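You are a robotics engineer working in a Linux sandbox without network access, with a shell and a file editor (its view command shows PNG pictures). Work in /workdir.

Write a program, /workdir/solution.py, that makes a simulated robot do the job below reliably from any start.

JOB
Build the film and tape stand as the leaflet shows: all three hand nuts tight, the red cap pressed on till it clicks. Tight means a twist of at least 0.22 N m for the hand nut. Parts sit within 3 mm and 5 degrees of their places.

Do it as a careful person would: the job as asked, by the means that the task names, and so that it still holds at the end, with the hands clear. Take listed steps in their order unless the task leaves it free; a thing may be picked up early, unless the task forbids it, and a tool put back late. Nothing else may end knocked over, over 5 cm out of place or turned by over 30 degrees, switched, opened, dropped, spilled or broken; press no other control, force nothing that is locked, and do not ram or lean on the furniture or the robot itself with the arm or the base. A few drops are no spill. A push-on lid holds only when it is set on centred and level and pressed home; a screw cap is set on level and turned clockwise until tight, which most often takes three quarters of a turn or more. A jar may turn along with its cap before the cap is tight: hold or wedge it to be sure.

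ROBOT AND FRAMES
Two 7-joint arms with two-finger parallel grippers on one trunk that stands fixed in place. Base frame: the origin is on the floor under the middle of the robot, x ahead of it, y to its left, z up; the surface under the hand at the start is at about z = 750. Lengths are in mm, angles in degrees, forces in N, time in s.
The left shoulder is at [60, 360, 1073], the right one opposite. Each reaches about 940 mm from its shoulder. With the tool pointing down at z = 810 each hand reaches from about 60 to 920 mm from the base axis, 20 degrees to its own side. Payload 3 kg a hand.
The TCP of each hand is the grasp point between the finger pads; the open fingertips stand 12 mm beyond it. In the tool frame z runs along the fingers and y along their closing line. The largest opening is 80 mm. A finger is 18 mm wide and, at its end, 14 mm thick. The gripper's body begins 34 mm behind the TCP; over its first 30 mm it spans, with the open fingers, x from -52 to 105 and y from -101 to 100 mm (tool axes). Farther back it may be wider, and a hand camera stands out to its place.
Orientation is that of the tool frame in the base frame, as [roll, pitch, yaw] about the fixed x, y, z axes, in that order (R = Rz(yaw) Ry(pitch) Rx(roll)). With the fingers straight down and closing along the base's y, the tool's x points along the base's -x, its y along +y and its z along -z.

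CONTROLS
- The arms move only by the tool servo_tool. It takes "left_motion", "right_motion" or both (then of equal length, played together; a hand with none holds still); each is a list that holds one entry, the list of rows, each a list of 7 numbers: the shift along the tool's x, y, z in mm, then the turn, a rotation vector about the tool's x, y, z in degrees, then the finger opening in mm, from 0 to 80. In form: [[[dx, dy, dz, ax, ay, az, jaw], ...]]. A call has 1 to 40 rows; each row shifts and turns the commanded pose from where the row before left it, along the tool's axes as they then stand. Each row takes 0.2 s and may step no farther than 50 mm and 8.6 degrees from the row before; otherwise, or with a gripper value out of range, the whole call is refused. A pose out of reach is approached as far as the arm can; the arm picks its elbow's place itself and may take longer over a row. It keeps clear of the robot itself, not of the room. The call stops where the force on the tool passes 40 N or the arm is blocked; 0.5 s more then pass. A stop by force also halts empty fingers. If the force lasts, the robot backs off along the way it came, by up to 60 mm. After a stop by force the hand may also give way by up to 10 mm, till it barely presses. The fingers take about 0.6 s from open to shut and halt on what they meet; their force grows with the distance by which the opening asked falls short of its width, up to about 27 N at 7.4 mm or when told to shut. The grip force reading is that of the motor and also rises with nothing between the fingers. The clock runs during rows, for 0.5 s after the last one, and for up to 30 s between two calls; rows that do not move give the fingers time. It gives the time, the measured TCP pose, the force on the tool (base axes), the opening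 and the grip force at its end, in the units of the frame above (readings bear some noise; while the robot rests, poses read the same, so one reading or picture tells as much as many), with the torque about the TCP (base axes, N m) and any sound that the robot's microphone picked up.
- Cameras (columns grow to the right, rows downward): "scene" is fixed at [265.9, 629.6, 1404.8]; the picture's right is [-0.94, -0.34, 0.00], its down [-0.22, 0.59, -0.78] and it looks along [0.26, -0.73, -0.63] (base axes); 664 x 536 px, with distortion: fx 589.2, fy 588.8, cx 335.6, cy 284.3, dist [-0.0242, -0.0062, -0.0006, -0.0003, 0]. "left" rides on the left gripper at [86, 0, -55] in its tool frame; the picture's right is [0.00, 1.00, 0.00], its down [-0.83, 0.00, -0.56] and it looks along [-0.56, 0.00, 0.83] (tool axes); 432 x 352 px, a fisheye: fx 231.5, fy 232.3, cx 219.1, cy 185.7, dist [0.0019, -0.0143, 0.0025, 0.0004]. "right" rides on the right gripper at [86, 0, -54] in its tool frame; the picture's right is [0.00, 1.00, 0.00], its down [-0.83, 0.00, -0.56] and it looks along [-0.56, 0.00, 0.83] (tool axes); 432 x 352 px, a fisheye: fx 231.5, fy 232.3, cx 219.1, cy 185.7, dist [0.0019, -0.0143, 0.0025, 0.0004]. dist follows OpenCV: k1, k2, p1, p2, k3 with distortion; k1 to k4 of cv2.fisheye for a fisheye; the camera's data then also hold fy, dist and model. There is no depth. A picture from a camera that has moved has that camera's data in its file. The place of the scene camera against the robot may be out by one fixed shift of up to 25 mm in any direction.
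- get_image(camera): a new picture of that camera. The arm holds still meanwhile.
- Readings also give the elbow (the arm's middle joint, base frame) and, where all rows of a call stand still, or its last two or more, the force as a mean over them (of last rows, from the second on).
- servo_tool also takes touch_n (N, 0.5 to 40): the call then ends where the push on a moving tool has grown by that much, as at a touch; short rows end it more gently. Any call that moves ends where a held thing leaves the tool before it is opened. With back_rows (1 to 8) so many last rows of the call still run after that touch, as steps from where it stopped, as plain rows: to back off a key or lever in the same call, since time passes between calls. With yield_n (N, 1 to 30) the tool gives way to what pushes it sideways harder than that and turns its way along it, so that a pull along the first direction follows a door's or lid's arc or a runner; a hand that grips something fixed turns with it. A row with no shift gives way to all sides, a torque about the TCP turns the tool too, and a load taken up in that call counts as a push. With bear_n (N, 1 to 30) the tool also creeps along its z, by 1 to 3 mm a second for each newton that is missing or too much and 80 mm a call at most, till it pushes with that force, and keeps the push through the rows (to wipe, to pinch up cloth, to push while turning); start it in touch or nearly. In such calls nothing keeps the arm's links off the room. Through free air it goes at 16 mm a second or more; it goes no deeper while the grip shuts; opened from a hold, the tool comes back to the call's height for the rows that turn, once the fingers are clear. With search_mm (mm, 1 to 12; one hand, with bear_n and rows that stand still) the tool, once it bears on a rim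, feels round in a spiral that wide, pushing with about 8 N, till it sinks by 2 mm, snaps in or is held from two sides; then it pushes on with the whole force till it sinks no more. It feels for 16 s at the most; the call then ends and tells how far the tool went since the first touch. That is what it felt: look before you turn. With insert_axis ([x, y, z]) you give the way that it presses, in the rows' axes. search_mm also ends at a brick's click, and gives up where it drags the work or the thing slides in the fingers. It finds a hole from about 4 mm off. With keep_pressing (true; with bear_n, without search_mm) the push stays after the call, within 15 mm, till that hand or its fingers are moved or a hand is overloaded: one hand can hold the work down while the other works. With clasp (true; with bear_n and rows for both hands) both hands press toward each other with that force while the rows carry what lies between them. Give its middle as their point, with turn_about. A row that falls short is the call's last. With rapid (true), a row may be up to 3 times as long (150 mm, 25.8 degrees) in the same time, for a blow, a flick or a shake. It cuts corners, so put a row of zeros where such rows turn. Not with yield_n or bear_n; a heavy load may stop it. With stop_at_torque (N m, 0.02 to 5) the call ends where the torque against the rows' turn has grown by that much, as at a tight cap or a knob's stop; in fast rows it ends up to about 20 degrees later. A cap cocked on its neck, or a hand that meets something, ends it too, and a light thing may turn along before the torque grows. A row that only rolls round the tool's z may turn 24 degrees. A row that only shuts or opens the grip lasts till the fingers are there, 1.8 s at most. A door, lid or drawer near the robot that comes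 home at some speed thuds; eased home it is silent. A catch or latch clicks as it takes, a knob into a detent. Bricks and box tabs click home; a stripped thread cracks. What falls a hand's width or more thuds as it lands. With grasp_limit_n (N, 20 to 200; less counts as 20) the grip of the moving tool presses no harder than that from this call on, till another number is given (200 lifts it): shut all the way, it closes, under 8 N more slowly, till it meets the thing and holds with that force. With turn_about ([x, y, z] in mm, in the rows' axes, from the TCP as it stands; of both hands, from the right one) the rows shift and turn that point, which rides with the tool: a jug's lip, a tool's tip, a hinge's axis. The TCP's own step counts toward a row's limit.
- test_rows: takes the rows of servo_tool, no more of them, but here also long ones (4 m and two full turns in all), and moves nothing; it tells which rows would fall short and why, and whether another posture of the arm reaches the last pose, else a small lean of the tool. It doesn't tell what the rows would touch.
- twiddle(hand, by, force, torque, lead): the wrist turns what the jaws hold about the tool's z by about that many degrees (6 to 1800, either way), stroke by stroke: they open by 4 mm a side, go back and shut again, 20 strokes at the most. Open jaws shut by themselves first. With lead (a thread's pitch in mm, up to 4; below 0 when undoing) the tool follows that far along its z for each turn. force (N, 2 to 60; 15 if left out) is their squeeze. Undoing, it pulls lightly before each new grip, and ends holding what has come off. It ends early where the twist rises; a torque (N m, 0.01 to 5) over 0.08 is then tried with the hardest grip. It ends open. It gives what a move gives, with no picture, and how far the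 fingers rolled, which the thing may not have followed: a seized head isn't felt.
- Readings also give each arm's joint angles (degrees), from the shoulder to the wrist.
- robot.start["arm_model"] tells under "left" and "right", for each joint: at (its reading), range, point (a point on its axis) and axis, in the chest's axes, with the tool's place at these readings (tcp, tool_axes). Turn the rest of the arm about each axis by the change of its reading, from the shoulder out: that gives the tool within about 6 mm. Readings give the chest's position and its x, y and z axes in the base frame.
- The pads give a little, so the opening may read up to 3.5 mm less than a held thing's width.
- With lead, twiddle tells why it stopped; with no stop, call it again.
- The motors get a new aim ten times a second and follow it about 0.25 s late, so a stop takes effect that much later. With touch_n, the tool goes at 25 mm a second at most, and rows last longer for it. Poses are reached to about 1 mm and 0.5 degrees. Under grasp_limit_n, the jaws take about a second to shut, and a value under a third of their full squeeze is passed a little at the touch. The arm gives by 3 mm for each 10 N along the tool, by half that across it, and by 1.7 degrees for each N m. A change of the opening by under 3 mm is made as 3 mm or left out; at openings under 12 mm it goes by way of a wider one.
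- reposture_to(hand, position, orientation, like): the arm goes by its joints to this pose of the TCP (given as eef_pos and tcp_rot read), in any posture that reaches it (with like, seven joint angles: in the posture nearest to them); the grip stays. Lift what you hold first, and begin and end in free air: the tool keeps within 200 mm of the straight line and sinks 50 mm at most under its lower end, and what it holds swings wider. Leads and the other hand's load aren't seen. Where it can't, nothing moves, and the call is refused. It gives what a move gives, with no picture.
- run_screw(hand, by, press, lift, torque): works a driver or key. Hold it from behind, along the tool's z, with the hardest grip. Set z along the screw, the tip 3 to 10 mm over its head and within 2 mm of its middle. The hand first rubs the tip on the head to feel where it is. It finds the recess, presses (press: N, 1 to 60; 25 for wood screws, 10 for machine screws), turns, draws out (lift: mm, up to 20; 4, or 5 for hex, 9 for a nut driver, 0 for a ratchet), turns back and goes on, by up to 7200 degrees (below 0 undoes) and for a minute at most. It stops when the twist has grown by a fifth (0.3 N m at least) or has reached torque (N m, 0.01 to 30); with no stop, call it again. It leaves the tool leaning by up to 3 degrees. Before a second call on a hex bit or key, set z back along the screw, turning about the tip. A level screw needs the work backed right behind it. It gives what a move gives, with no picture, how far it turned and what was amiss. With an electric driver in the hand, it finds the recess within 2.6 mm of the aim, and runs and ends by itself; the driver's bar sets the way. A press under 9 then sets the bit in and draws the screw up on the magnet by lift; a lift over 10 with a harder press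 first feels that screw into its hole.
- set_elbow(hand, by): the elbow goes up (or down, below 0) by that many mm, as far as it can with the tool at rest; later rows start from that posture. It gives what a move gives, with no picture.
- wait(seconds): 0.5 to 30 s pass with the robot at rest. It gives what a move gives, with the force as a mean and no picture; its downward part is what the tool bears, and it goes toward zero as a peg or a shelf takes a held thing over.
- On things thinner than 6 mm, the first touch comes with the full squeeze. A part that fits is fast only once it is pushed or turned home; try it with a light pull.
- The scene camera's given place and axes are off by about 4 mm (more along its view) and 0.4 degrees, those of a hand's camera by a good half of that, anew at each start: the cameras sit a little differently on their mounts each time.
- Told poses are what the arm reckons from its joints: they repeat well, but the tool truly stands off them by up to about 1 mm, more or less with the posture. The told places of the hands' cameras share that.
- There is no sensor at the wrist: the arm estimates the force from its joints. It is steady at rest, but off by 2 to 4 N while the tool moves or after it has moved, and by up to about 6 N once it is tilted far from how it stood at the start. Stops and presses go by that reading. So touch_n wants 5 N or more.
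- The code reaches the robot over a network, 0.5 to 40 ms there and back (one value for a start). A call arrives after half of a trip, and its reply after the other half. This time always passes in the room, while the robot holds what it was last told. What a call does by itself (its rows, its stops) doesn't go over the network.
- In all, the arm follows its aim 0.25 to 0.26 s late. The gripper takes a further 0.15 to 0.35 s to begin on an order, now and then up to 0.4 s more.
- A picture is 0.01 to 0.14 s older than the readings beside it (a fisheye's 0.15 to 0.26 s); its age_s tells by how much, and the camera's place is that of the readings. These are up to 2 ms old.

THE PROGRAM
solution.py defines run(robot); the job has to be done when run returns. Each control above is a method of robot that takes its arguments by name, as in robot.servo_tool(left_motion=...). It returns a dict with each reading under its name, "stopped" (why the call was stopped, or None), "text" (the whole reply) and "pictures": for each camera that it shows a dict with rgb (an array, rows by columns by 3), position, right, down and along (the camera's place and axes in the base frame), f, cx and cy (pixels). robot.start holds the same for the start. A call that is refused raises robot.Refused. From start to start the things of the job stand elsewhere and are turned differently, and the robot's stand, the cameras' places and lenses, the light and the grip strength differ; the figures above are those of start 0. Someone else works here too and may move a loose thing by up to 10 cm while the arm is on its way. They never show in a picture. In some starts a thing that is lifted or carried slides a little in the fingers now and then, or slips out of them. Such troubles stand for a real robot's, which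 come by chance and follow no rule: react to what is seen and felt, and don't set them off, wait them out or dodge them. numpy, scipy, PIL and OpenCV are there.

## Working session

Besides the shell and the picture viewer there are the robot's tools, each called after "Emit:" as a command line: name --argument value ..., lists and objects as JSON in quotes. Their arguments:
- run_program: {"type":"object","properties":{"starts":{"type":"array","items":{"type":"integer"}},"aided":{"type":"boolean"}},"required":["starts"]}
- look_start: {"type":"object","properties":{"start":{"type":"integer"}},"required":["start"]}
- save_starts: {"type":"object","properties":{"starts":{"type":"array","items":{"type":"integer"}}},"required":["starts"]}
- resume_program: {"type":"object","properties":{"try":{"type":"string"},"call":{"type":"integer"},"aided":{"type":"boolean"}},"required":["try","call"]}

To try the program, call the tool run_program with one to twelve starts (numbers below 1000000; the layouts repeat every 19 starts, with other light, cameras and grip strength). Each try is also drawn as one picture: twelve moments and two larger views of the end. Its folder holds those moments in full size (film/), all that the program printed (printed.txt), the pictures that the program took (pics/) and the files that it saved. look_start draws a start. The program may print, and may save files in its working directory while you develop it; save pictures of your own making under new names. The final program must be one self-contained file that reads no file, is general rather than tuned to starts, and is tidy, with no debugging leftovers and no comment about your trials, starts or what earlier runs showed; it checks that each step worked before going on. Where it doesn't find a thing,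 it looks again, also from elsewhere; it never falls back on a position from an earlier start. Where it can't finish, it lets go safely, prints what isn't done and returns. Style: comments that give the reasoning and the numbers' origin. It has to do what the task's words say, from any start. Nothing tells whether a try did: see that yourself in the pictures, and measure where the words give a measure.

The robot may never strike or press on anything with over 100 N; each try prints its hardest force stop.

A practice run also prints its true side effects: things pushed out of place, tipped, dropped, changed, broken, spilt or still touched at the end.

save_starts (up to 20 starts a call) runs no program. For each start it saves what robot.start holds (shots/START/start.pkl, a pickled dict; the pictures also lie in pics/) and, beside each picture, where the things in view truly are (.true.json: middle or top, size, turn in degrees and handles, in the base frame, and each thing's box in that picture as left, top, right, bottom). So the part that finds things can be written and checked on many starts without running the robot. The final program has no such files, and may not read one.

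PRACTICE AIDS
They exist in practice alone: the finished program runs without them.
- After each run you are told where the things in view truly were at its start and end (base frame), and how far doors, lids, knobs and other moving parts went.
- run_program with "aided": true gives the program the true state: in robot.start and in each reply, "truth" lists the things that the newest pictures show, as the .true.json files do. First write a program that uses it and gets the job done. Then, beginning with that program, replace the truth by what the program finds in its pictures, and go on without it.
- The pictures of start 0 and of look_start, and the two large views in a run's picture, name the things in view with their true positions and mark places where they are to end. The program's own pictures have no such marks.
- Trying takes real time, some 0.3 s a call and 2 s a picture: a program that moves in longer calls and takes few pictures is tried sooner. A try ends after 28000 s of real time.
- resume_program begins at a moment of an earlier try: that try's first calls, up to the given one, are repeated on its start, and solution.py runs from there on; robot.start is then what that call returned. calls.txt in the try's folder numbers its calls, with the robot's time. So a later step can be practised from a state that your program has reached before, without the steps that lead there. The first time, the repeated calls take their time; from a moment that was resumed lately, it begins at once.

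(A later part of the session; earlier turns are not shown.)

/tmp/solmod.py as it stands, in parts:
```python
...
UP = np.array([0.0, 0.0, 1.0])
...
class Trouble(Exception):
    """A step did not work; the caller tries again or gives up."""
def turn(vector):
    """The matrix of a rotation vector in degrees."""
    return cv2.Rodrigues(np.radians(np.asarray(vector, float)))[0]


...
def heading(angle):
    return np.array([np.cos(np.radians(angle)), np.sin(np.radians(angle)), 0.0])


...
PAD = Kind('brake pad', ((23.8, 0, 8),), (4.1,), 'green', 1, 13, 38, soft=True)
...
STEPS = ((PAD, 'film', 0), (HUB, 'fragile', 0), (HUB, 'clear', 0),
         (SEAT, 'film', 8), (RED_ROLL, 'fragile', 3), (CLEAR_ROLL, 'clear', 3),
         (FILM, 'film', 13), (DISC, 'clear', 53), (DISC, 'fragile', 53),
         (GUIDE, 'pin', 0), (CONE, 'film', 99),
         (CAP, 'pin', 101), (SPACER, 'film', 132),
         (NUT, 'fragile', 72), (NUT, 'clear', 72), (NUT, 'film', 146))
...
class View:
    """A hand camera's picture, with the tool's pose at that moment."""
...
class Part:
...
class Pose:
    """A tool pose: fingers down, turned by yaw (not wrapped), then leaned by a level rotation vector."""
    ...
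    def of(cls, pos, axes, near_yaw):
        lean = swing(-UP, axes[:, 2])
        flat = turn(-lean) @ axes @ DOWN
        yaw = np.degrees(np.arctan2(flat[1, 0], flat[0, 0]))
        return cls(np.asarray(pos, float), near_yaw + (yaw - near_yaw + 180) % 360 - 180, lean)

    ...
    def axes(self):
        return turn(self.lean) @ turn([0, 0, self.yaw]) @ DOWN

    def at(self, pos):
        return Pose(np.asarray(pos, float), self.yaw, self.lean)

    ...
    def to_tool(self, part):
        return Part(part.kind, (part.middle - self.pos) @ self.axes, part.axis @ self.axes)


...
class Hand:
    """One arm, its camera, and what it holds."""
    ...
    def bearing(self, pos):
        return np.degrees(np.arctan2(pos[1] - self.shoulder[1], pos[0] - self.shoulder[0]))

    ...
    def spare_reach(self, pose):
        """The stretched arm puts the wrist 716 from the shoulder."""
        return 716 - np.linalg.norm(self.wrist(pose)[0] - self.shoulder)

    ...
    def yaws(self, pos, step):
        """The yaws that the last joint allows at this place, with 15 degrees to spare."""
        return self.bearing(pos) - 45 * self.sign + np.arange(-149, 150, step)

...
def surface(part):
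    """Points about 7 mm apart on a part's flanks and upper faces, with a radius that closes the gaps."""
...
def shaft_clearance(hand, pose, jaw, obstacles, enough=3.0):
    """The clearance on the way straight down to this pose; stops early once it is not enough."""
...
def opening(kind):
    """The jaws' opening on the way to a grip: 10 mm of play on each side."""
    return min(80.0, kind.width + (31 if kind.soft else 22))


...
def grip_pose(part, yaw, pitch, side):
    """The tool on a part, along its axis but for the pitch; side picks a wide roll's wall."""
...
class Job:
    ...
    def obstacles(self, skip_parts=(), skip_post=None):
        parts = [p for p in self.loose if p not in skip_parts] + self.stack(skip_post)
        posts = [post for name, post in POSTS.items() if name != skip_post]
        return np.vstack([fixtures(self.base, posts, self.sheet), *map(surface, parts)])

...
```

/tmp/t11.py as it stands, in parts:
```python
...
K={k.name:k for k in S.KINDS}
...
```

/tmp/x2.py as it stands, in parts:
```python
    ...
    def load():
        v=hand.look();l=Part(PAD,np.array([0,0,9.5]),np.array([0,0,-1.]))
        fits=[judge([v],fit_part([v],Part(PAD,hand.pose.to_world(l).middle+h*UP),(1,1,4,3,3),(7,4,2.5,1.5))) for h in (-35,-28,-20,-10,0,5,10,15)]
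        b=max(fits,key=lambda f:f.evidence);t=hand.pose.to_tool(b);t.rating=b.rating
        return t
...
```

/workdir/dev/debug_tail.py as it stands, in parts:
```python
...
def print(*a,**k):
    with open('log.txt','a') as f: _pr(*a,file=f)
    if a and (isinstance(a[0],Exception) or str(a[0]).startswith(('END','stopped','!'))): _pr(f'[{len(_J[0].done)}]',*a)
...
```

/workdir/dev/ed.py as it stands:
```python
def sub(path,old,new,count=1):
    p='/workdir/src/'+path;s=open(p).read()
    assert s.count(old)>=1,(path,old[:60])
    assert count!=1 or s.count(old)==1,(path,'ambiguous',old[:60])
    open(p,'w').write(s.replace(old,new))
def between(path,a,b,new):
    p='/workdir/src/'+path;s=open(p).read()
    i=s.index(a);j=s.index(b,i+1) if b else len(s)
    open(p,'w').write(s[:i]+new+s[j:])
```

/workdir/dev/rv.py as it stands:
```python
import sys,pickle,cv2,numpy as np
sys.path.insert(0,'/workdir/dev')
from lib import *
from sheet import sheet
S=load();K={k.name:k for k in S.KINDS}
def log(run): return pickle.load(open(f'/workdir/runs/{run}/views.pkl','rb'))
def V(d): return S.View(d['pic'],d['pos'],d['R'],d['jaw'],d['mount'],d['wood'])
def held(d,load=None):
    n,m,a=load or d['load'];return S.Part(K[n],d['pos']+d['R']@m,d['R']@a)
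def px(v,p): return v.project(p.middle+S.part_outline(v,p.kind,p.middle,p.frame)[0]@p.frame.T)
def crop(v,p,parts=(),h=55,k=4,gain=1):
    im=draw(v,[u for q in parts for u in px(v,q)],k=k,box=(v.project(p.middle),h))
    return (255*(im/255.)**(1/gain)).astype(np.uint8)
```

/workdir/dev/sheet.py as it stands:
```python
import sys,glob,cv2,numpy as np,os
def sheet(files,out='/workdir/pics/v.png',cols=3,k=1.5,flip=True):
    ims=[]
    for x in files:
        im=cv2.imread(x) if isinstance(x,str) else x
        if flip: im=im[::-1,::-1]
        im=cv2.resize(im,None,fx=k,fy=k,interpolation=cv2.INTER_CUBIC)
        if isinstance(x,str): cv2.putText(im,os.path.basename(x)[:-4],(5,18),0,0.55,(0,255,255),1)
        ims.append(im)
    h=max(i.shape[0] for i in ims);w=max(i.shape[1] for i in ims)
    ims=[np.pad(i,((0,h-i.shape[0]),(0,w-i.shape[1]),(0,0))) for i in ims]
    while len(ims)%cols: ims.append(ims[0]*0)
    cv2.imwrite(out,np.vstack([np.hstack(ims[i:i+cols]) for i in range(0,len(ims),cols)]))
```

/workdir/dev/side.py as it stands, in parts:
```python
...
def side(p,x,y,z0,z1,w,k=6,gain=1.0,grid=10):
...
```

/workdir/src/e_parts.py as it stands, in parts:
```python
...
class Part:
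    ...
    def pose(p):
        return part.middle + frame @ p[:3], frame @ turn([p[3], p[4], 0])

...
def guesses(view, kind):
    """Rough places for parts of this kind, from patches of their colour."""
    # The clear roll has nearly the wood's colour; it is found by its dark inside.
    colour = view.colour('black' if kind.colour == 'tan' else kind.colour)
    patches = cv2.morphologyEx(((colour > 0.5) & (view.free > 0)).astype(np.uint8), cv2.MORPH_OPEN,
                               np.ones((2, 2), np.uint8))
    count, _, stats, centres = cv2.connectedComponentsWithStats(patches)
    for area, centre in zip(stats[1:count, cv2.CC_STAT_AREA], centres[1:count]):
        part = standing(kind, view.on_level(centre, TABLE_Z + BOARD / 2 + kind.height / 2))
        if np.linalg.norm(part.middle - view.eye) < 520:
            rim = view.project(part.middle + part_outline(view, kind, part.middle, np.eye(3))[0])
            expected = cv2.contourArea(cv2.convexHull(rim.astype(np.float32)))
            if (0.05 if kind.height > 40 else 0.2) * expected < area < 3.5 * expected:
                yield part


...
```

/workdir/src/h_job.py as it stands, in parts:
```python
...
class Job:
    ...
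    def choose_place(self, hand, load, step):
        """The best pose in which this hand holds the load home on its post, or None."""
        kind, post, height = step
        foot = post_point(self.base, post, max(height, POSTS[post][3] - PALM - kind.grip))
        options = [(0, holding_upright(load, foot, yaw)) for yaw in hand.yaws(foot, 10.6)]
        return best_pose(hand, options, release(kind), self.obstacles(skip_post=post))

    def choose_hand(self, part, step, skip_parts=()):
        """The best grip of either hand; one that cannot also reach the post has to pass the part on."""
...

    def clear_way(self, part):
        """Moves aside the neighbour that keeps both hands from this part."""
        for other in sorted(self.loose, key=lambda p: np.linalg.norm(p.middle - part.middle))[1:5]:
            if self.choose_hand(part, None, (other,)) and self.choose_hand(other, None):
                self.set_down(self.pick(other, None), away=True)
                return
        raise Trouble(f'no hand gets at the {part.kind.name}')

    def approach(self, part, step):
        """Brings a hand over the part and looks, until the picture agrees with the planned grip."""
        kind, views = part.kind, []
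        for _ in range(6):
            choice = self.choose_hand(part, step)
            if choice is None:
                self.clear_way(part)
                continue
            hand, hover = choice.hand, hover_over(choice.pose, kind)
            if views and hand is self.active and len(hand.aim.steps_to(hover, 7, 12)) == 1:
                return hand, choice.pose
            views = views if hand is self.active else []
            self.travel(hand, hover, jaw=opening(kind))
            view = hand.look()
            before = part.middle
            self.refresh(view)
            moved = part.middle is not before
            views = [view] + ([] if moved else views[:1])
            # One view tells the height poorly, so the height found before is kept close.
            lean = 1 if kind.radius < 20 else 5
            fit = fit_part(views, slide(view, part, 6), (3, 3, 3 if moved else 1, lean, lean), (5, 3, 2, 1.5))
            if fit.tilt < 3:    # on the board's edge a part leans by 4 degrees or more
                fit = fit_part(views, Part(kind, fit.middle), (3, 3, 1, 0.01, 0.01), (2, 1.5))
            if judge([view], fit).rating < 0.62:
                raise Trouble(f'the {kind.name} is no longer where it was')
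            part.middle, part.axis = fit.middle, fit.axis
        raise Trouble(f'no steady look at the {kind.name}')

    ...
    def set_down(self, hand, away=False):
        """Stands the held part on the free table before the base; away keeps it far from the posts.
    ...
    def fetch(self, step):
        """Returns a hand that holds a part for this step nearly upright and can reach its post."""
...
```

Emit:
run_program --starts '[38,45,40,49]'

```text
start 38: the program ran to its end; ended at 69 s after 42 calls; force stops 0; side effects: none; picture: runs/025_start38/film.png
truly, at the start (base frame, mm): tape hub middle [494.0, 114.0, 782.0], turned 17.0 degrees; clear tape roll middle [643.0, 255.0, 780.0], turned -136.0 degrees; cover disc middle [513.0, -385.0, 765.0], turned -90.0 degrees; tape hub middle [468.0, 262.0, 782.0], turned 77.0 degrees; red tape roll middle [668.0, 96.0, 780.0], turned -90.0 degrees; cover disc middle [513.0, -509.0, 765.0], turned -90.0 degrees; brake pad middle [825.0, -410.0, 754.0], turned 130.0 degrees; film seat middle [809.0, -505.0, 760.0], turned 152.0 degrees; black film roll middle [665.0, -583.0, 804.0], turned -39.0 degrees; film cone middle [623.0, -358.0, 772.0], turned -90.0 degrees; brass spacer middle [696.0, -146.0, 763.0], turned 25.0 degrees; film guide middle [713.0, -440.0, 806.0], turned -90.0 degrees; pin cap middle [644.0, -158.0, 764.0], turned -131.0 degrees; hand nut middle [633.0, 5.0, 764.0], turned -90.0 degrees; hand nut middle [661.0, -236.0, 764.0], turned 102.0 degrees; hand nut middle [706.0, -50.0, 764.0], turned 162.0 degrees
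truly, at the end (base frame, mm): tape hub middle [494.0, 114.0, 782.0], turned 17.0 degrees; clear tape roll middle [643.0, 255.0, 780.0], turned -136.0 degrees; cover disc middle [513.0, -385.0, 765.0], turned -90.0 degrees; tape hub middle [468.0, 262.0, 782.0], turned 77.0 degrees; red tape roll middle [668.0, 96.0, 780.0], turned -90.0 degrees; cover disc middle [513.0, -509.0, 765.0], turned -90.0 degrees; brake pad middle [825.0, -410.0, 754.0], turned 130.0 degrees; film seat middle [809.0, -505.0, 760.0], turned 152.0 degrees; black film roll middle [665.0, -583.0, 804.0], turned -39.0 degrees; film cone middle [623.0, -358.0, 772.0], turned -90.0 degrees; brass spacer middle [696.0, -146.0, 763.0], turned 25.0 degrees; film guide middle [713.0, -440.0, 806.0], turned -90.0 degrees; pin cap middle [644.0, -158.0, 764.0], turned -131.0 degrees; hand nut middle [633.0, 5.0, 764.0], turned -90.0 degrees; hand nut middle [661.0, -236.0, 764.0], turned 102.0 degrees; hand nut middle [706.0, -50.0, 764.0], turned 162.0 degrees
Traceback (most recent call last):
  File "solution.py", line 1603, in run
    try: _run(_Rob(robot))
         ~~~~^^^^^^^^^^^^^
  File "solution.py", line 1526, in run
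    job.build()
    ~~~~~~~~~^^
  File "solution.py", line 1508, in build
    self.mount(step)
    ~~~~~~~~~~^^^^^^
  File "solution.py", line 1578, in _mount
    print(f'STEP {len(self.done)} {step[0].name} {step[1]} t={_T[0]:.0f} c{_N[0]} cpu={_tm.process_time():.0f} resume@{_S[0]}');_save(self);return _mt(self,step,*a)
                                                                                                                                                   ~~~^^^^^^^^^^^^^^
  File "solution.py", line 1499, in mount
    fast = self.work(step, rise)
  File "solution.py", line 1473, in work
    self.put_on(self.fetch(step), step)
                ~~~~~~~~~~^^^^^^
  File "solution.py", line 1319, in fetch
    hand = self.pick(parts[int(np.argmin(costs))], step)
  File "solution.py", line 1266, in pick
    hand, self.source = self.approach(part, step)
                        ~~~~~~~~~~~~~^^^^^^^^^^^^
  File "solution.py", line 1567, in g
    r=f(self,*a,**k);show(self,r,*a);return r
  File "solution.py", line 1237, in approach
    self.refresh(view)
    ~~~~~~~~~~~~^^^^^^
  File "solution.py", line 1079, in refresh
    seen = self.search([view])
  File "solution.py", line 1075, in search
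    return find_parts(views, self.wanted(), allowed)
  File "solution.py", line 622, in find_parts
    for guess in guesses(view, kind):
                 ~~~~~~~^^^^^^^^^^^^
  File "solution.py", line 593, in guesses
    expected = cv2.contourArea(cv2.convexHull(rim.astype(np.float32)))
cv2.error: OpenCV(4.12.0) /io/opencv/modules/imgproc/src/shapedescr.cpp:315: error: (-215:Assertion failed) npoints >= 0 && (depth == CV_32F || depth == CV_32S) in function 'contourArea'

[0] END t 69.3 calls 42 pics 20 cpu 9

start 45: the program ran to its end; ended at 261 s after 160 calls; force stops 0; side effects: none; picture: runs/025_start45/film.png
truly, at the start (base frame, mm): tape hub middle [594.0, 304.0, 782.0], turned -25.0 degrees; clear tape roll middle [739.0, 399.0, 780.0], turned 88.0 degrees; cover disc middle [516.0, -234.0, 763.0], turned -162.0 degrees; tape hub middle [586.0, 439.0, 782.0], turned -115.0 degrees; red tape roll middle [768.0, 246.0, 780.0], turned -90.0 degrees; cover disc middle [611.0, -384.0, 765.0], turned 71.0 degrees; brake pad middle [901.0, -259.0, 754.0], turned 94.0 degrees; film seat middle [844.0, -372.0, 766.0], turned 32.0 degrees; black film roll middle [725.0, -384.0, 806.0], turned 105.0 degrees; film cone middle [723.0, -208.0, 772.0], turned -90.0 degrees; brass spacer middle [760.0, -34.0, 763.0], turned -162.0 degrees; film guide middle [813.0, -290.0, 806.0], turned -90.0 degrees; pin cap middle [776.0, -105.0, 764.0], turned -127.0 degrees; hand nut middle [820.0, 61.0, 764.0], turned -26.0 degrees; hand nut middle [779.0, 139.0, 764.0], turned -90.0 degrees; hand nut middle [715.0, 2.0, 764.0], turned 87.0 degrees
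truly, at the end (base frame, mm): tape hub middle [594.0, 304.0, 782.0], turned -25.0 degrees; clear tape roll middle [739.0, 399.0, 780.0], turned 88.0 degrees; cover disc middle [516.0, -234.0, 763.0], turned -162.0 degrees; tape hub middle [586.0, 439.0, 782.0], turned -115.0 degrees; red tape roll middle [768.0, 246.0, 780.0], turned -90.0 degrees; cover disc middle [611.0, -384.0, 765.0], turned 71.0 degrees; brake pad middle [901.0, -259.0, 754.0], turned 94.0 degrees; film seat middle [844.0, -372.0, 766.0], turned 32.0 degrees; black film roll middle [725.0, -384.0, 806.0], turned 105.0 degrees; film cone middle [723.0, -208.0, 772.0], turned -90.0 degrees; brass spacer middle [760.0, -34.0, 763.0], turned -162.0 degrees; film guide middle [813.0, -290.0, 806.0], turned -90.0 degrees; pin cap middle [776.0, -105.0, 764.0], turned -127.0 degrees; hand nut middle [820.0, 61.0, 764.0], turned -26.0 degrees; hand nut middle [779.0, 139.0, 764.0], turned -90.0 degrees; hand nut middle [715.0, 2.0, 764.0], turned 87.0 degrees
[0] no hand gets at the brake pad
[0] no hand gets at the brake pad
[0] the jaws missed the brake pad
[0] no hand gets at the brake pad
[0] no hand gets at the brake pad
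[0] no hand gets at the brake pad
[0] no hand gets at the brake pad
[0] stopped, as the brake pad is not home on its post; not done:
[0] END t 260.6 calls 160 pics 65 cpu 45

start 40: the program ran to its end; ended at 71 s after 42 calls; force stops 0; side effects: none; picture: runs/025_start40/film.png
truly, at the start (base frame, mm): tape hub middle [584.0, 320.0, 782.0], turned 12.0 degrees; clear tape roll middle [768.0, 378.0, 780.0], turned -90.0 degrees; cover disc middle [522.0, -226.0, 763.0], turned -3.0 degrees; tape hub middle [569.0, 456.0, 781.0], turned 26.0 degrees; red tape roll middle [768.0, 246.0, 780.0], turned -90.0 degrees; cover disc middle [613.0, -359.0, 765.0], turned -90.0 degrees; brake pad middle [851.0, -372.0, 759.0], turned 91.0 degrees; film seat middle [733.0, -295.0, 766.0], turned -90.0 degrees; black film roll middle [739.0, -398.0, 806.0], turned 172.0 degrees; film cone middle [723.0, -208.0, 772.0], turned -90.0 degrees; brass spacer middle [769.0, -137.0, 763.0], turned 44.0 degrees; film guide middle [813.0, -290.0, 806.0], turned -90.0 degrees; pin cap middle [791.0, -87.0, 764.0], turned -161.0 degrees; hand nut middle [802.0, 37.0, 764.0], turned -159.0 degrees; hand nut middle [765.0, -39.0, 764.0], turned -134.0 degrees; hand nut middle [797.0, 120.0, 764.0], turned 15.0 degrees
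truly, at the end (base frame, mm): tape hub middle [584.0, 320.0, 782.0], turned 12.0 degrees; clear tape roll middle [768.0, 378.0, 780.0], turned -90.0 degrees; cover disc middle [522.0, -226.0, 763.0], turned -3.0 degrees; tape hub middle [569.0, 456.0, 781.0], turned 26.0 degrees; red tape roll middle [768.0, 246.0, 780.0], turned -90.0 degrees; cover disc middle [613.0, -359.0, 765.0], turned -90.0 degrees; brake pad middle [851.0, -372.0, 759.0], turned 91.0 degrees; film seat middle [733.0, -295.0, 766.0], turned -90.0 degrees; black film roll middle [739.0, -398.0, 806.0], turned 172.0 degrees; film cone middle [723.0, -208.0, 772.0], turned -90.0 degrees; brass spacer middle [769.0, -137.0, 763.0], turned 44.0 degrees; film guide middle [813.0, -290.0, 806.0], turned -90.0 degrees; pin cap middle [791.0, -87.0, 764.0], turned -161.0 degrees; hand nut middle [802.0, 37.0, 764.0], turned -159.0 degrees; hand nut middle [765.0, -39.0, 764.0], turned -134.0 degrees; hand nut middle [797.0, 120.0, 764.0], turned 15.0 degrees
Traceback (most recent call last):
  File "solution.py", line 1603, in run
    try: _run(_Rob(robot))
         ~~~~^^^^^^^^^^^^^
  File "solution.py", line 1526, in run
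    job.build()
    ~~~~~~~~~^^
  File "solution.py", line 1508, in build
    self.mount(step)
    ~~~~~~~~~~^^^^^^
  File "solution.py", line 1578, in _mount
    print(f'STEP {len(self.done)} {step[0].name} {step[1]} t={_T[0]:.0f} c{_N[0]} cpu={_tm.process_time():.0f} resume@{_S[0]}');_save(self);return _mt(self,step,*a)
                                                                                                                                                   ~~~^^^^^^^^^^^^^^
  File "solution.py", line 1499, in mount
    fast = self.work(step, rise)
  File "solution.py", line 1473, in work
    self.put_on(self.fetch(step), step)
                ~~~~~~~~~~^^^^^^
  File "solution.py", line 1319, in fetch
    hand = self.pick(parts[int(np.argmin(costs))], step)
  File "solution.py", line 1266, in pick
    hand, self.source = self.approach(part, step)
                        ~~~~~~~~~~~~~^^^^^^^^^^^^
  File "solution.py", line 1567, in g
    r=f(self,*a,**k);show(self,r,*a);return r
  File "solution.py", line 1237, in approach
    self.refresh(view)
    ~~~~~~~~~~~~^^^^^^
  File "solution.py", line 1079, in refresh
    seen = self.search([view])
  File "solution.py", line 1075, in search
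    return find_parts(views, self.wanted(), allowed)
  File "solution.py", line 622, in find_parts
    for guess in guesses(view, kind):
                 ~~~~~~~^^^^^^^^^^^^
  File "solution.py", line 593, in guesses
    expected = cv2.contourArea(cv2.convexHull(rim.astype(np.float32)))
cv2.error: OpenCV(4.12.0) /io/opencv/modules/imgproc/src/shapedescr.cpp:315: error: (-215:Assertion failed) npoints >= 0 && (depth == CV_32F || depth == CV_32S) in function 'contourArea'

[0] END t 70.9 calls 42 pics 20 cpu 8

start 49: the program ran to its end; ended at 1126 s after 356 calls; force stops 0; side effects: none; picture: runs/025_start49/film.png
truly, at the start (base frame, mm): tape hub middle [419.0, 212.0, 780.0], turned 16.0 degrees; clear tape roll middle [733.0, 349.0, 780.0], turned -123.0 degrees; cover disc middle [513.0, -285.0, 765.0], turned -90.0 degrees; tape hub middle [439.0, 343.0, 782.0], turned -73.0 degrees; red tape roll middle [668.0, 196.0, 780.0], turned -90.0 degrees; cover disc middle [513.0, -409.0, 765.0], turned -90.0 degrees; brake pad middle [800.0, -341.0, 754.0], turned -134.0 degrees; film seat middle [626.0, -361.0, 766.0], turned 178.0 degrees; black film roll middle [736.0, -482.0, 804.0], turned 49.0 degrees; film cone middle [634.0, -198.0, 772.0], turned 38.0 degrees; brass spacer middle [614.0, 16.0, 763.0], turned 70.0 degrees; film guide middle [713.0, -340.0, 806.0], turned -90.0 degrees; pin cap middle [691.0, 2.0, 764.0], turned -74.0 degrees; hand nut middle [692.0, -102.0, 764.0], turned 147.0 degrees; hand nut middle [705.0, 80.0, 764.0], turned -124.0 degrees; hand nut middle [623.0, 91.0, 764.0], turned 135.0 degrees
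truly, at the end (base frame, mm): tape hub middle [522.0, 75.0, 792.0], turned 16.0 degrees; clear tape roll middle [521.0, 75.0, 793.0], turned -123.0 degrees; cover disc middle [523.0, -37.0, 828.0], turned 180.0 degrees; tape hub middle [522.0, -38.0, 792.0], turned -38.0 degrees; red tape roll middle [522.0, -38.0, 793.0], turned -62.0 degrees; cover disc middle [522.0, 74.0, 828.0], turned -77.0 degrees; brake pad middle [537.0, -168.0, 770.0], turned -126.0 degrees; film seat middle [537.0, -168.0, 784.0], turned 178.0 degrees; black film roll middle [537.0, -167.0, 829.0], turned 54.0 degrees; film cone middle [536.0, -168.0, 881.0], turned 33.0 degrees; brass spacer middle [537.0, -168.0, 905.0], turned 68.0 degrees; film guide middle [482.0, -117.0, 816.0], turned -35.0 degrees; pin cap middle [482.0, -118.0, 875.0], turned -69.0 degrees; hand nut middle [522.0, 75.0, 846.0], turned 136.0 degrees; hand nut middle [522.0, -37.0, 846.0], turned 167.0 degrees; hand nut middle [536.0, -168.0, 920.0], turned 111.0 degrees
[1] the tape hub has slipped out of the fingers
[16] END t 1126.1 calls 356 pics 102 cpu 58
```

```bash
cd /workdir; W=170 dev/lg 025_start49 0 2 | cut -c1-260 | head -50; grep -E "RISE" runs/025_start49/log.txt | tr '\n' ' '
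```

```text
BEGIN [523.9 -40.2 766.2  -0.1] [array([ 0.5,  1. , -2.3,  0.2,  0. ,  0. ]), array([ 0. ,  0.3,  1.9,  0.1, -0.1, -0.1])] [757.5 -41.1   0.1  27.4] 16 c 40
STEP 0 brake pad film t=60 c40 cpu=8 resume@39
  grip v19 right brake pad m=[ 800.9 -340.4  754. ] ax=[-0. -0.] r=1.20 tcp=[ 800.9 -340.4  763. ] yaw=35 lean=[ 0. -0.] spare=55
    r t=74 c44 touch [ 800.7 -340.2  762.9] y35 F[ 0.4  0.5 -0.5] w69.0 g0.1  
    r t=76 c45 jaw [ 800.7 -340.4  763.2] y35 F[0.4 0.3 0.3] w38.0 g16.0  
  load v20 foot=[-0.2  0.6 13. ] ax=[-0.1  0.1] r=0.69
  load v21 foot=[-0.2  0.8 12.7] ax=[-0.2  0.2] r=0.68
  base v21 [524.  -39.8 766.1  -0. ] 
    r t=86 c52 touch [ 537.5 -165.8  938.6] y35 F[ 0.4 -0.6  0.6] w37.2 g17.2  T
    r t=89 c54 touch [ 541.2 -171.1  938.6] y34 F[ 2.1 -0.7  1.7] w37.2 g17.1  T
    r t=93 c56 touch [ 539.4 -169.   938.5] y35 F[ 2.   0.9 -1.2] w37.2 g17.3  T
    r t=107 c57 search [ 538.3 -167.5  937.8] y34 F[-1.1 -1.8  1.3] w36.7 g18.4  TWO
    r t=109 c58 jaw [ 538.3 -167.5  937.8] y34 F[-1.3 -1.4  0.6] w53.7 g0.2  thud
  base v22 [523.4 -39.7 766.    0.1] 
RISE -1.8
STEP 1 tape hub fragile t=112 c61 cpu=9 resume@60
  grip v23 left tape hub m=[438.7 342.3 780.6] ax=[-6.7 -0.1] r=1.04 tcp=[435.5 342.3 807.9] yaw=5 lean=[ 0.1 -6.7] spare=443
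    l t=122 c66 touch [433.9 342.  807.8] y5 F[ 0.6 -0.8  3.4] w44.0 g0.1  
    l t=124 c67 jaw [433.9 342.  807.8] y5 F[ 0.7 -1.2  6.4] w20.8 g31.8  
    l t=125 c68 move [433.4 341.3 856.5] y5 F[-0.1  0.1  0. ] w0.0 g25.2  LEFT
the tape hub has slipped out of the fingers
    l t=126 c69 jaw [433.8 341.4 856.1] y5 F[ 0.6 -0.4  0.6] w0.0 g25.2  
    l t=128 c70 jaw [433.8 341.4 856.1] y5 F[ 0.7 -0.5  0.4] w38.0 g0.0  
  base v24 [522.9 -41.1 765.8  -0.1] 
  base v25 [523.  -41.  765.9  -0. ] 
  base v26 [522.9 -41.  766.   -0.1] 
RISE None
SURVEY 15 of 15 [] 
    [('red tape roll', 668, 195, 780), ('cover disc', 514, -285, 765), ('cover disc', 514, -409, 765), ('black film roll', 737, -483, 803), ('film cone', 635, -198, 773),
  grip v33 left tape hub m=[431.1 338.3 779.9] ax=[-5.8 -0. ] r=1.05 tcp=[428.4 338.3 807.2] yaw=4 lean=[ 0.  -5.8] spare=447
    l t=173 c95 touch [429.2 337.5 806.4] y4 F[-0.8 -0.2  3. ] w43.9 g0.0  
    l t=175 c96 jaw [428.6 338.3 806.6] y4 F[-0.2 -0.5  2. ] w20.2 g31.9  
  load v34 foot=[ 2.  -0.7 57.5] ax=[-1.4  0.2] r=0.97
  load v35 foot=[ 2.1 -0.8 57.6] ax=[-1.4  0.2] r=1.01
  base v35 [522.7 -41.2 765.7  -0.1] 
    l t=188 c102 touch [522.9 -38.  822.8] y30 F[ 0.2 -0.6  2.7] w19.9 g31.8  T
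    l t=190 c103 jaw [522.9 -38.  822.7] y30 F[ 0.1 -1.   2.8] w38.0 g0.1  
  base v36 [523.1 -41.2 765.7  -0.1] 
RISE -1.2
RISE -1.8 RISE None RISE -1.2 RISE -0.7 RISE -0.8 RISE -1.1 RISE -0.7 RISE -0.4 RISE 0.4 RISE 0.7 RISE -0.3 RISE 1.7 RISE -1.0 RISE -0.3 RISE -1.3 RISE -1.0 RISE -0.0 
```

```bash
cd /workdir && W=200 dev/lg 025_start45 0 2 | grep -v "base v" | head -30
```

```text
BEGIN [622.1  11.7 765.7  -0.1] [array([ 2.3,  1.8, -3.2,  0.3, -0.1,  0.1]), array([ 0.2,  0.4, -5. ,  0.2, -0. ,  0. ])] [857.  10.  -0.  27.] 16 c 40
STEP 0 brake pad film t=60 c40 cpu=8 resume@39
no hand gets at the brake pad
    r t=68 c41 jaw [ 601.6 -329.3 1010.8] y-0 F[-1.3 -1.  -1. ] w80.0 g0.0  
    r t=69 c42 jaw [ 601.6 -329.3 1010.8] y-0 F[-1.  -1.  -1.1] w80.0 g0.0  
RISE None
SURVEY 16 of 16 [] 
    [('red tape roll', 769, 245, 779), ('tape hub', 595, 303, 781), ('cover disc', 610, -381, 765), ('tape hub', 587, 438, 781), ('clear tape roll', 739, 398, 780), ('black film roll', 725, -383, 805)
no hand gets at the brake pad
    l t=104 c63 jaw [ 602.2  351.8 1011.2] y-0 F[ 1.   0.8 -0.5] w80.0 g0.0  
    l t=106 c64 jaw [ 602.2  351.8 1011.2] y-0 F[ 1.   0.8 -0.5] w80.0 g0.1  
RISE 162.9
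    l t=115 c70 touch [ 639.1 -119.   941.6] y-0 F[ 0.3  0.5 -0.2] w69.0 g0.0  
    l t=118 c71 jaw [ 639.  -119.   941.6] y-0 F[ 0.2  0.5 -0.2] w0.0 g12.4  
    l t=119 c72 jaw [ 639.1 -119.   941.6] y-0 F[ 0.3  0.5 -0.2] w69.4 g0.1  
the jaws missed the brake pad
    l t=120 c73 jaw [ 639.  -119.   941.7] y-0 F[ 0.3  0.5 -0.2] w69.4 g0.0  
    l t=122 c74 jaw [ 639.  -119.   941.6] y-0 F[ 0.2  0.5 -0.2] w69.4 g0.0  
RISE None
SURVEY 16 of 16 [] 
    [('red tape roll', 768, 245, 779), ('tape hub', 595, 303, 782), ('tape hub', 587, 438, 781), ('cover disc', 610, -382, 764), ('clear tape roll', 740, 398, 780), ('black film roll', 725, -383, 804)
no hand gets at the brake pad
    r t=157 c95 jaw [ 602.8 -331.1 1011. ] y-0 F[-1.2  1.4  0.3] w80.0 g0.1  
    r t=158 c96 jaw [ 602.8 -331.1 1011. ] y-0 F[-1.3  1.2  0.4] w80.0 g0.0  
RISE None
SURVEY 16 of 16 [] 
    [('red tape roll', 768, 245, 779), ('tape hub', 595, 303, 781), ('cover disc', 610, -381, 765), ('tape hub', 587, 438, 781), ('clear tape roll', 739, 398, 780), ('black film roll', 725, -383, 804)
no hand gets at the brake pad
    l t=193 c117 jaw [ 602.3  352.4 1010.3] y-0 F[ 0.1  0.6 -0.4] w80.0 g0.1  
    l t=194 c118 jaw [ 602.3  352.4 1010.3] y-0 F[ 0.1  0.6 -0.4] w80.0 g0.0  
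```

Emit:
look_start --start 45

```text
time_s: 0.0
left_eef_pos: [453.3, 263.3, 1091.3]
left_tcp_rot: [-179.9, 0.0, 179.9]
left_force: [0.0, 0.0, 0.0]
left_wrist_torque: [0.0, 0.0, 0.0]
left_gripper_width: 80.0
left_gripper_force: 0.1
left_joint angles: [5.6, -26.2, 7.5, 142.0, 3.7, 64.0, 10.5]
left_elbow: [-7.2, 356.0, 1393.1]
right_eef_pos: [559.2, -159.1, 1028.4]
right_tcp_rot: [-180.0, 0.0, 180.0]
right_force: [0.0, 0.0, 0.0]
right_wrist_torque: [0.0, 0.0, 0.0]
right_gripper_width: 80.0
right_gripper_force: 0.1
right_joint angles: [17.5, 1.0, 4.4, 123.8, -0.1, 55.2, 22.0]
right_elbow: [142.1, -327.0, 1387.1]
chest position: [0.1, 0.1, 1072.8]
chest axes: [[1.0, -0.0002, 0.0], [0.0002, 1.0, 0.0], [0.0, 0.0, 1.0]]
pictures: runs/026_start45/pics/000_scene.png, runs/026_start45/pics/000_right.png, runs/026_start45/pics/000_left.png
```

```bash
cd /workdir && for d in runs/025_* runs/019_*; do echo $d $(stat -c %y $d/solution.py | cut -c12-19) $(stat -c %y $d/state39.pkl 2>/dev/null| cut -c12-19) $(stat -c %y $d/views.pkl | cut -c12-19) $(stat -c %y $d/film.png | cut -c12-19); done; ls -l --time-style=full-iso runs/025_start49/state*.pkl | awk '{print $7,$9}' | sort | cut -c1-8,19-
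```

```text
runs/025_start38 19:27:01 19:28:04 19:28:12 00:00:00
runs/025_start40 19:26:59 19:27:58 19:28:06 00:00:00
runs/025_start45 19:27:01 19:28:04 19:31:15 00:00:00
runs/025_start49 19:27:01 19:28:03 20:20:16 00:00:00
runs/019_start25 17:16:48 17:17:51 18:03:42 00:00:00
runs/019_start28 17:16:47 17:17:48 17:57:22 00:00:00
runs/019_start29 17:16:47 17:17:46 17:39:27 00:00:00
19:28:03 runs/025_start49/state39.pkl
19:30:03 runs/025_start49/state60.pkl
19:31:55 runs/025_start49/state105.pkl
19:33:05 runs/025_start49/state122.pkl
19:34:25 runs/025_start49/state140.pkl
19:35:20 runs/025_start49/state156.pkl
19:36:07 runs/025_start49/state172.pkl
19:37:01 runs/025_start49/state189.pkl
19:38:18 runs/025_start49/state206.pkl
19:39:27 runs/025_start49/state223.pkl
19:40:59 runs/025_start49/state238.pkl
19:42:33 runs/025_start49/state255.pkl
19:43:46 runs/025_start49/state277.pkl
19:45:01 runs/025_start49/state294.pkl
19:57:17 runs/025_start49/state314.pkl
20:09:18 runs/025_start49/state334.pkl
```

View /workdir/runs/026_start45/pics/000_scene.png

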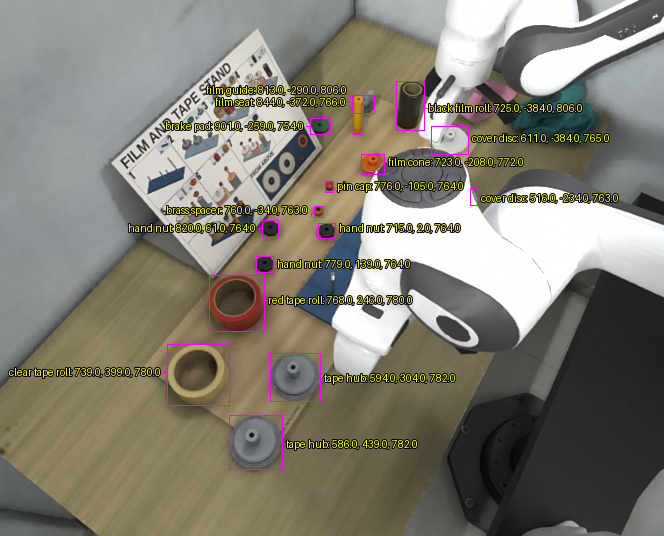

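```bash
cd /workdir
cat /tmp/t11.py | head -40; cat > dev/plan.py <<'EOF'
from rv import *
from solmod import *
np.set_printoptions(precision=1,suppress=True,linewidth=200)
class R:
    start={s+k:v for s,g in(('left',1),('right',-1)) for k,v in (('_eef_pos',[400,430*g,1070]),('_tcp_rot',[180,0,180]),('_joint angles',[0]*7),('_gripper_width',80))}
def job(run,call=39):
    j=Job(R);d=pickle.load(open(f'/workdir/runs/{run}/state{call}.pkl','rb'))
    j.base=d['h'][1][2];j.active=j.hands[d['act']];j.sheet=d['sheet'];j.done=list(STEPS[:d['n']]);j.loose=[Part(K[n],m,a) for n,m,a in d['loose']]
    j.overview=[View(*v) for v in pickle.load(open(f'/workdir/runs/{run}/overview.pkl','rb'))]
    return j
EOF
cat > /tmp/c.py <<'EOF'
from plan import *
j=job('025_start45');pad=[p for p in j.loose if p.kind is PAD][0];h=j.hands[1]
print(pad.middle,j.sheet)
fix=j.obstacles(skip_parts=j.loose)
for pitch in (14,20,26,32,38,45,-14,-20,-26,-32,-38,-45,-52):
    o=[]
    for yaw in h.yaws(pad.middle,10.6):
        g=grip_pose(pad,yaw,pitch,1)
        if h.spare_reach(g)>=-3:
            c=shaft_clearance(h,g,opening(PAD),fix,-99)
            if c>0: o.append((round(yaw),round(h.spare_reach(g)),round(c),[p.kind.name[-5:] for p in j.loose if p is not pad and shaft_clearance(h,g,opening(PAD),surface(p),4)<4]))
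    print(pitch,o)
EOF
dev/py /tmp/c.py
```

```text
import sys,time;sys.path.insert(0,'dev')
from lib import *
S=load()
np.set_printoptions(precision=1,suppress=True,linewidth=200)
D=prepared(S,21)
for v in D['views'][:6]: t=time.time();print(S.rough_base([v['V']]),time.time()-t)
print(D['cal']['left']['b'])
class R: pass
K={k.name:k for k in S.KINDS}
import json
for s in range(19):
    st=pickle.load(open(f'shots/{s}/start.pkl','rb'));r=R();r.start=st
    T={}
    for f in glob.glob(f'shots/{s}/pics/*.true.json'):
        j=json.load(open(f));j=j if isinstance(j,list) else j.get('things',j)
        for t in j: T[(t['name'],*t['centre'])]=t
    J=S.Job(r);g=[t for t in T.values() if t['name']=='film guide'][0]['centre'];b=np.array([g[0]-190,g[1]+300,766,0.])
    for h in J.hands:h.base=b
    J.sheet=np.array([b[0]+233,b[1],0,28.]);J.loose=[S.Part(K[t['name']],np.array(t['centre'],float)) for t in T.values()]
    t0=time.time();out=[]
    for step in S.STEPS:
        ps=[p for p in J.loose if p.kind is step[0]];cs=[J.choose_hand(p,step) for p in ps];i=int(np.argmin([c.cost if c else 1e3 for c in cs]));c=cs[i]
        if c: J.active=c.hand;c.hand.aim=c.pose
        out.append(step[0].name.split()[-1][:4]+(':NONE' if c is None else f':{c.hand.side[0]}'+(f'({c.cost:.0f},p{np.linalg.norm(c.pose.lean):.0f})' if c.cost>12 else '')))
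        J.loose.remove(ps[i]);J.done.append(step)
    print(s,f'{time.time()-t0:.1f}s',' '.join(out))
[ 899.6 -257.3  754.6] [857.  10.  -0.  27.]
14 []
20 [(30, 0, 2, ['guide'])]
26 [(30, 12, 3, [' roll', 'guide']), (41, 6, 6, [' roll', 'guide']), (51, -2, 6, ['guide', ' seat'])]
32 []
38 []
45 []
-14 []
-20 []
-26 []
-32 []
-38 []
-45 []
-52 []
```

```bash
cd /workdir && cat > /tmp/e.py <<'EOF'
from ed import *
between('h_job.py','    def clear_way','    def approach','''    def clear_way(self, part):
        """Moves aside one of the fewest neighbours that keep both hands from this part."""
        near = sorted(self.loose, key=lambda p: np.linalg.norm(p.middle - part.middle))[1:6]
        for group in (g for count in (1, 2, 3) for g in itertools.combinations(near, count)):
            if self.choose_hand(part, None, group):
                for other in group:
                    if self.choose_hand(other, None):
                        self.set_down(self.pick(other, None), away=True)
                        return
        raise Trouble(f'no hand gets at the {part.kind.name}')

''')
sub('h_job.py',"        kind, views = part.kind, []\n        for _ in range(6):","        kind, views = part.kind, []\n        for _ in range(9):")
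sub('e_parts.py',"if np.linalg.norm(part.middle - view.eye) < 520:","if kind.radius + kind.height / 2 < np.linalg.norm(part.middle - view.eye) < 520:")
EOF
dev/py /tmp/e.py; cat > dev/planall.py <<'EOF'
from plan import *
import json,time,glob
def layout(s):
    T={}
    for f in glob.glob(f'/workdir/shots/{s}/pics/*.true.json'):
        j=json.load(open(f));j=j if isinstance(j,list) else j.get('things',j)
        for t in j: T[(t['name'],*t['centre'])]=t
    J=Job(R);g=[t for t in T.values() if t['name']=='film guide'][0]['centre'];b=np.array([g[0]-190,g[1]+300,766,0.])
    J.base=b;J.sheet=np.array([b[0]+233,b[1],0,28.]);J.loose=[Part(K[t['name']],np.array(t['centre'],float)) for t in T.values()];return J
out=[]
def note(c,kind,tag=''):
    if c.cost>14 or tag: out.append(f"{tag}{kind.name.split()[-1]}:{c.hand.side[0]}({c.cost:.0f},y{c.pose.yaw:.0f},p{np.linalg.norm(c.pose.lean):.0f},s{c.hand.spare_reach(c.pose):.0f})")
def pick(j,part,step):
    for _ in range(5):
        c=j.choose_hand(part,step)
        if c: break
        j.clear_way(part)
    note(c,part.kind,'' if step else 'CLEAR ');h=c.hand;j.active=h;h.aim=h.pose=j.source=c.pose;h.load=c.pose.to_tool(part);j.loose.remove(part);return h
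def travel(j,h,g,jaw=None): h.aim=h.pose=g
def move(h,*g,**o):
    if g: h.aim=h.pose=g[-1]
Job.pick=pick;Job.travel=travel;Hand.move=move;Hand.measure_load=lambda h:None;Job.plain=lambda j,s,r:True
_sd=Job.set_down
def sd(j,h,away=False):
    _sd(j,h,away);p=j.loose[-1];p.middle=p.middle+3*UP;out.append(f'down{(p.middle-j.base[:3])[:2].round()}')
Job.set_down=sd
if __name__=='__main__':
  for s in map(int,sys.argv[1:]) if sys.argv[1:] else range(19):
    J=layout(s);out.clear();t0=time.time()
    try:
        for step in STEPS:
            h=J.fetch(step);c=J.choose_place(h,h.load,step)
            if c.cost>14: note(c,step[0],'place ')
            h.aim=c.pose;h.load=None;J.done.append(step)
    except Trouble as t: out.append('FAIL '+str(t))
    print(s,f'{time.time()-t0:.0f}s',' '.join(out))
EOF
dev/py dev/planall.py
```

```text
0 15s pad:r(87,y51,p20,s61) down[-209.    0.] nut:r(17,y162,p0,s117)
1 19s seat:r(64,y34,p20,s26) down[-212.    0.] spacer:r(43,y206,p0,s54) nut:l(15,y-142,p0,s47)
2 13s cap:r(32,y-41,p0,s17) spacer:r(19,y-34,p0,s54) nut:l(57,y-16,p8,s14) down[-202.    0.]
3 13s pad:r(52,y7,p14,s22) down[-209.    0.] seat:r(14,y-110,p0,s167) spacer:r(26,y179,p0,s131) nut:r(35,y158,p0,s84) nut:r(36,y152,p0,s62)
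4 20s pad:r(60,y131,p14,s227) down[-209.    0.] cap:r(21,y-1,p0,s106) nut:l(25,y-23,p0,s47) nut:l(15,y5,p0,s8) nut:r(57,y180,p14,s145) down[-202.    0.]
5 11s 
6 18s cap:l(68,y-181,p20,s133) down[-194.    0.]
7 4s FAIL no hand gets at the brake pad
8 3s FAIL no hand gets at the brake pad
9 18s nut:r(63,y174,p14,s171) down[-202.    0.]
10 14s nut:l(15,y18,p0,s33)
11 22s spacer:r(39,y174,p0,s127) nut:l(61,y-177,p20,s108) down[-202.    0.]
12 17s cap:r(52,y-37,p14,s120) down[-194.    0.] spacer:r(73,y6,p8,s24) down[-195.    0.] nut:r(36,y-19,p0,s38)
13 13s seat:r(29,y9,p0,s39) cap:r(32,y118,p0,s147) spacer:r(15,y132,p0,s127)
14 15s spacer:l(35,y-172,p0,s146)
15 14s pad:r(97,y67,p20,s21) down[-209.    0.] spacer:r(23,y-3,p0,s66) nut:l(17,y-199,p0,s103)
16 14s pad:r(63,y34,p14,s9) down[-209.    0.] nut:r(21,y2,p0,s34)
17 19s cap:r(79,y22,p8,s117) down[-194.    0.] spacer:r(41,y201,p0,s200)
18 25s CLEAR roll:r(-5,y-4,p0,s97) down[-213. -280.] cap:r(20,y-3,p0,s56) spacer:r(73,y180,p20,s93) down[-195.    0.] nut:r(39,y136,p0,s192)
```

```bash
cd /workdir && cat > /tmp/c.py <<'EOF'
from planall import *
for s in (7,8):
  j=layout(s);pad=[p for p in j.loose if p.kind is PAD][0];h=j.hands[1]
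  print(s,pad.middle,j.sheet,[(p.kind.name,p.middle) for p in j.loose if np.linalg.norm(p.middle-pad.middle)<230])
  fix=j.obstacles(skip_parts=j.loose)
  for roll in (0,4,-4,8,-8):
    o=[]
    for pitch in (14,17,20,23,26,28,-14,-20,-26,-32,-38,-45,-52):
      for yaw in h.bearing(pad.middle)+45+np.arange(-160,161,4):
        g=grip_pose(pad,yaw,pitch,1);g=Pose.of(g.pos,turn(roll*heading(yaw))@g.axes,yaw)
        if h.spare_reach(g)>=0:
            c=shaft_clearance(h,g,opening(PAD),fix,2)
            if c>2: o.append((round(c),pitch,round(yaw),round(h.spare_reach(g)),g))
    o.sort(key=lambda t:-t[0]);print(' roll',roll,[(*t[:4],[p.kind.name[-5:] for p in j.loose if p is not pad and shaft_clearance(h,t[4],opening(PAD),surface(p),4)<4]) for t in o[:4]])
EOF
dev/py /tmp/c.py
```

```text
7 [ 901. -259.  754.] [856.  10.   0.  28.] [('brake pad', array([ 901., -259.,  754.])), ('film seat', array([ 844., -372.,  766.])), ('black film roll', array([ 725., -384.,  806.])), ('film cone', array([ 723., -208.,  772.])), ('film guide', array([ 813., -290.,  806.])), ('pin cap', array([ 776., -105.,  764.]))]
 roll 0 [(8, 20, 36, 1, ['guide']), (8, 23, 36, 7, ['guide']), (8, 23, 40, 4, ['guide']), (8, 23, 44, 2, [' seat', 'guide'])]
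 roll 4 [(7, 23, 36, 1, [' roll', 'guide']), (6, -38, 212, 33, [' roll', 'guide']), (5, 23, 32, 4, [' roll', 'guide']), (4, -38, 208, 34, [' roll', 'guide'])]
 roll -4 [(13, 20, 48, 1, [' seat', 'guide']), (12, 20, 44, 3, ['guide']), (8, 20, 40, 5, ['guide']), (8, -32, 212, 20, [' roll', 'guide'])]
 roll 8 [(5, 23, 28, 2, [' roll', 'guide']), (3, 23, 24, 5, [' roll', 'guide'])]
 roll -8 [(12, 20, 44, 9, ['guide']), (12, 20, 48, 8, [' seat', 'guide']), (12, 20, 52, 6, [' seat', 'guide']), (12, 20, 56, 4, [' seat', 'guide'])]
8 [ 940. -326.  754.] [856. -40.   0.  28.] [('brake pad', array([ 940., -326.,  754.])), ('film seat', array([ 733., -345.,  766.])), ('film cone', array([ 723., -258.,  772.])), ('film guide', array([ 813., -340.,  806.]))]
 roll 0 []
 roll 4 []
 roll -4 []
 roll 8 []
 roll -8 []
```

```bash
cd /workdir && cat > /tmp/c.py <<'EOF'
from planall import *
for s in (8,):
  j=layout(s);pad=[p for p in j.loose if p.kind is PAD][0];h=j.hands[1]
  fix=j.obstacles(skip_parts=j.loose)
  for shift,short,roll in ((0,0,0),(13,0,0),(0,7,0),(13,7,0),(13,7,4),(13,7,-4),(0,7,4),(0,7,-4)):
    o=[]
    for pitch in (20,23,26,28,-26,-32,-38,-44,-50,-56,-62):
      for yaw in h.bearing(pad.middle)+45+np.arange(-160,161,4):
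        g=grip_pose(pad,yaw,pitch,1);g=Pose.of(g.pos,turn(roll*heading(yaw))@g.axes,yaw)
        y=g.axes[:,1]*-np.sign(g.axes[1,1]);x=heading(yaw)*-np.sign(heading(yaw)[0])
        g=g.at(g.pos+shift*y+short*x)
        if h.spare_reach(g)>=0:
            c=shaft_clearance(h,g,80 if shift else 69,fix,-9)
            if c>0: o.append((round(c),pitch,round(yaw),round(h.spare_reach(g)),g))
    o.sort(key=lambda t:-t[0]);print(shift,short,roll,[(*t[:4],[p.kind.name[-5:] for p in j.loose if p is not pad and shaft_clearance(h,t[4],opening(PAD),surface(p),4)<4]) for t in o[:5]])
EOF
dev/py /tmp/c.py
```

```text
0 0 0 []
13 0 0 []
0 7 0 [(0, -44, 207, 9, ['e hub', ' roll', ' disc', 'e hub', ' roll', ' disc', ' seat', ' roll', ' cone', 'pacer', 'guide', 'n cap', 'd nut', 'd nut', 'd nut'])]
13 7 0 [(4, -44, 207, 3, ['e hub', ' roll', ' disc', 'e hub', ' roll', ' disc', ' seat', ' roll', ' cone', 'pacer', 'guide', 'n cap', 'd nut', 'd nut', 'd nut'])]
13 7 4 [(1, -38, 207, 1, [' roll', 'guide']), (1, -44, 207, 6, ['e hub', ' roll', ' disc', 'e hub', ' roll', ' disc', ' seat', ' roll', ' cone', 'pacer', 'guide', 'n cap', 'd nut', 'd nut', 'd nut'])]
13 7 -4 [(2, -44, 203, 4, ['e hub', ' roll', ' disc', 'e hub', ' roll', ' disc', ' seat', ' roll', ' cone', 'pacer', 'guide', 'n cap', 'd nut', 'd nut', 'd nut']), (2, -44, 207, 1, ['e hub', ' roll', ' disc', 'e hub', ' roll', ' disc', ' seat', ' roll', ' cone', 'pacer', 'guide', 'n cap', 'd nut', 'd nut', 'd nut']), (0, -44, 199, 7, ['e hub', ' roll', ' disc', 'e hub', ' roll', ' disc', ' seat', ' roll', ' cone', 'pacer', 'guide', 'n cap', 'd nut', 'd nut', 'd nut'])]
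0 7 4 []
0 7 -4 [(0, -44, 207, 7, ['e hub', ' roll', ' disc', 'e hub', ' roll', ' disc', ' seat', ' roll', ' cone', 'pacer', 'guide', 'n cap', 'd nut', 'd nut', 'd nut'])]
```

Emit:
look_start --start 46

```text
time_s: 0.0
left_eef_pos: [493.1, 153.9, 1079.7]
left_tcp_rot: [180.0, -0.1, 180.0]
left_force: [0.0, 0.0, 0.0]
left_wrist_torque: [0.0, 0.0, 0.0]
left_gripper_width: 80.1
left_gripper_force: 0.1
left_joint angles: [19.0, -12.0, 6.1, 130.6, 1.5, 61.3, 24.3]
left_elbow: [71.1, 347.0, 1399.0]
right_eef_pos: [279.2, -576.0, 1006.9]
right_tcp_rot: [180.0, -0.1, 179.9]
right_force: [0.0, 0.0, 0.0]
right_wrist_torque: [0.0, 0.0, 0.0]
right_gripper_width: 80.1
right_gripper_force: 0.2
right_joint angles: [-7.8, -49.3, -38.3, 163.7, -31.9, 62.7, -19.0]
right_elbow: [-142.0, -384.2, 1328.0]
chest position: [0.0, -0.0, 1073.0]
chest axes: [[1.0, 0.0, 0.0], [0.0, 1.0, 0.0], [0.0, 0.0, 1.0]]
pictures: runs/027_start46/pics/000_scene.png, runs/027_start46/pics/000_right.png, runs/027_start46/pics/000_left.png
```

```bash
cd /workdir && python3 - <<'EOF'
import cv2,numpy as np
a=cv2.imread('runs/027_start46/pics/000_scene.png');b=cv2.imread('shots/8/pics/000_scene.png') 
import glob;print(glob.glob('shots/8/pics/*'))
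b=cv2.imread(sorted(glob.glob('shots/8/pics/*scene.png'))[0])
cv2.imwrite('pics/v.png',np.hstack([a,cv2.resize(b[0:268,60:392],None,fx=2,fy=2,interpolation=cv2.INTER_CUBIC)]))
EOF
```

```text
['shots/8/pics/000_scene.png', 'shots/8/pics/000_left.json', 'shots/8/pics/000_left.png', 'shots/8/pics/000_scene.json', 'shots/8/pics/000_scene.true.json', 'shots/8/pics/000_right.true.json', 'shots/8/pics/000_right.png', 'shots/8/pics/000_left.true.json', 'shots/8/pics/000_right.json']
```

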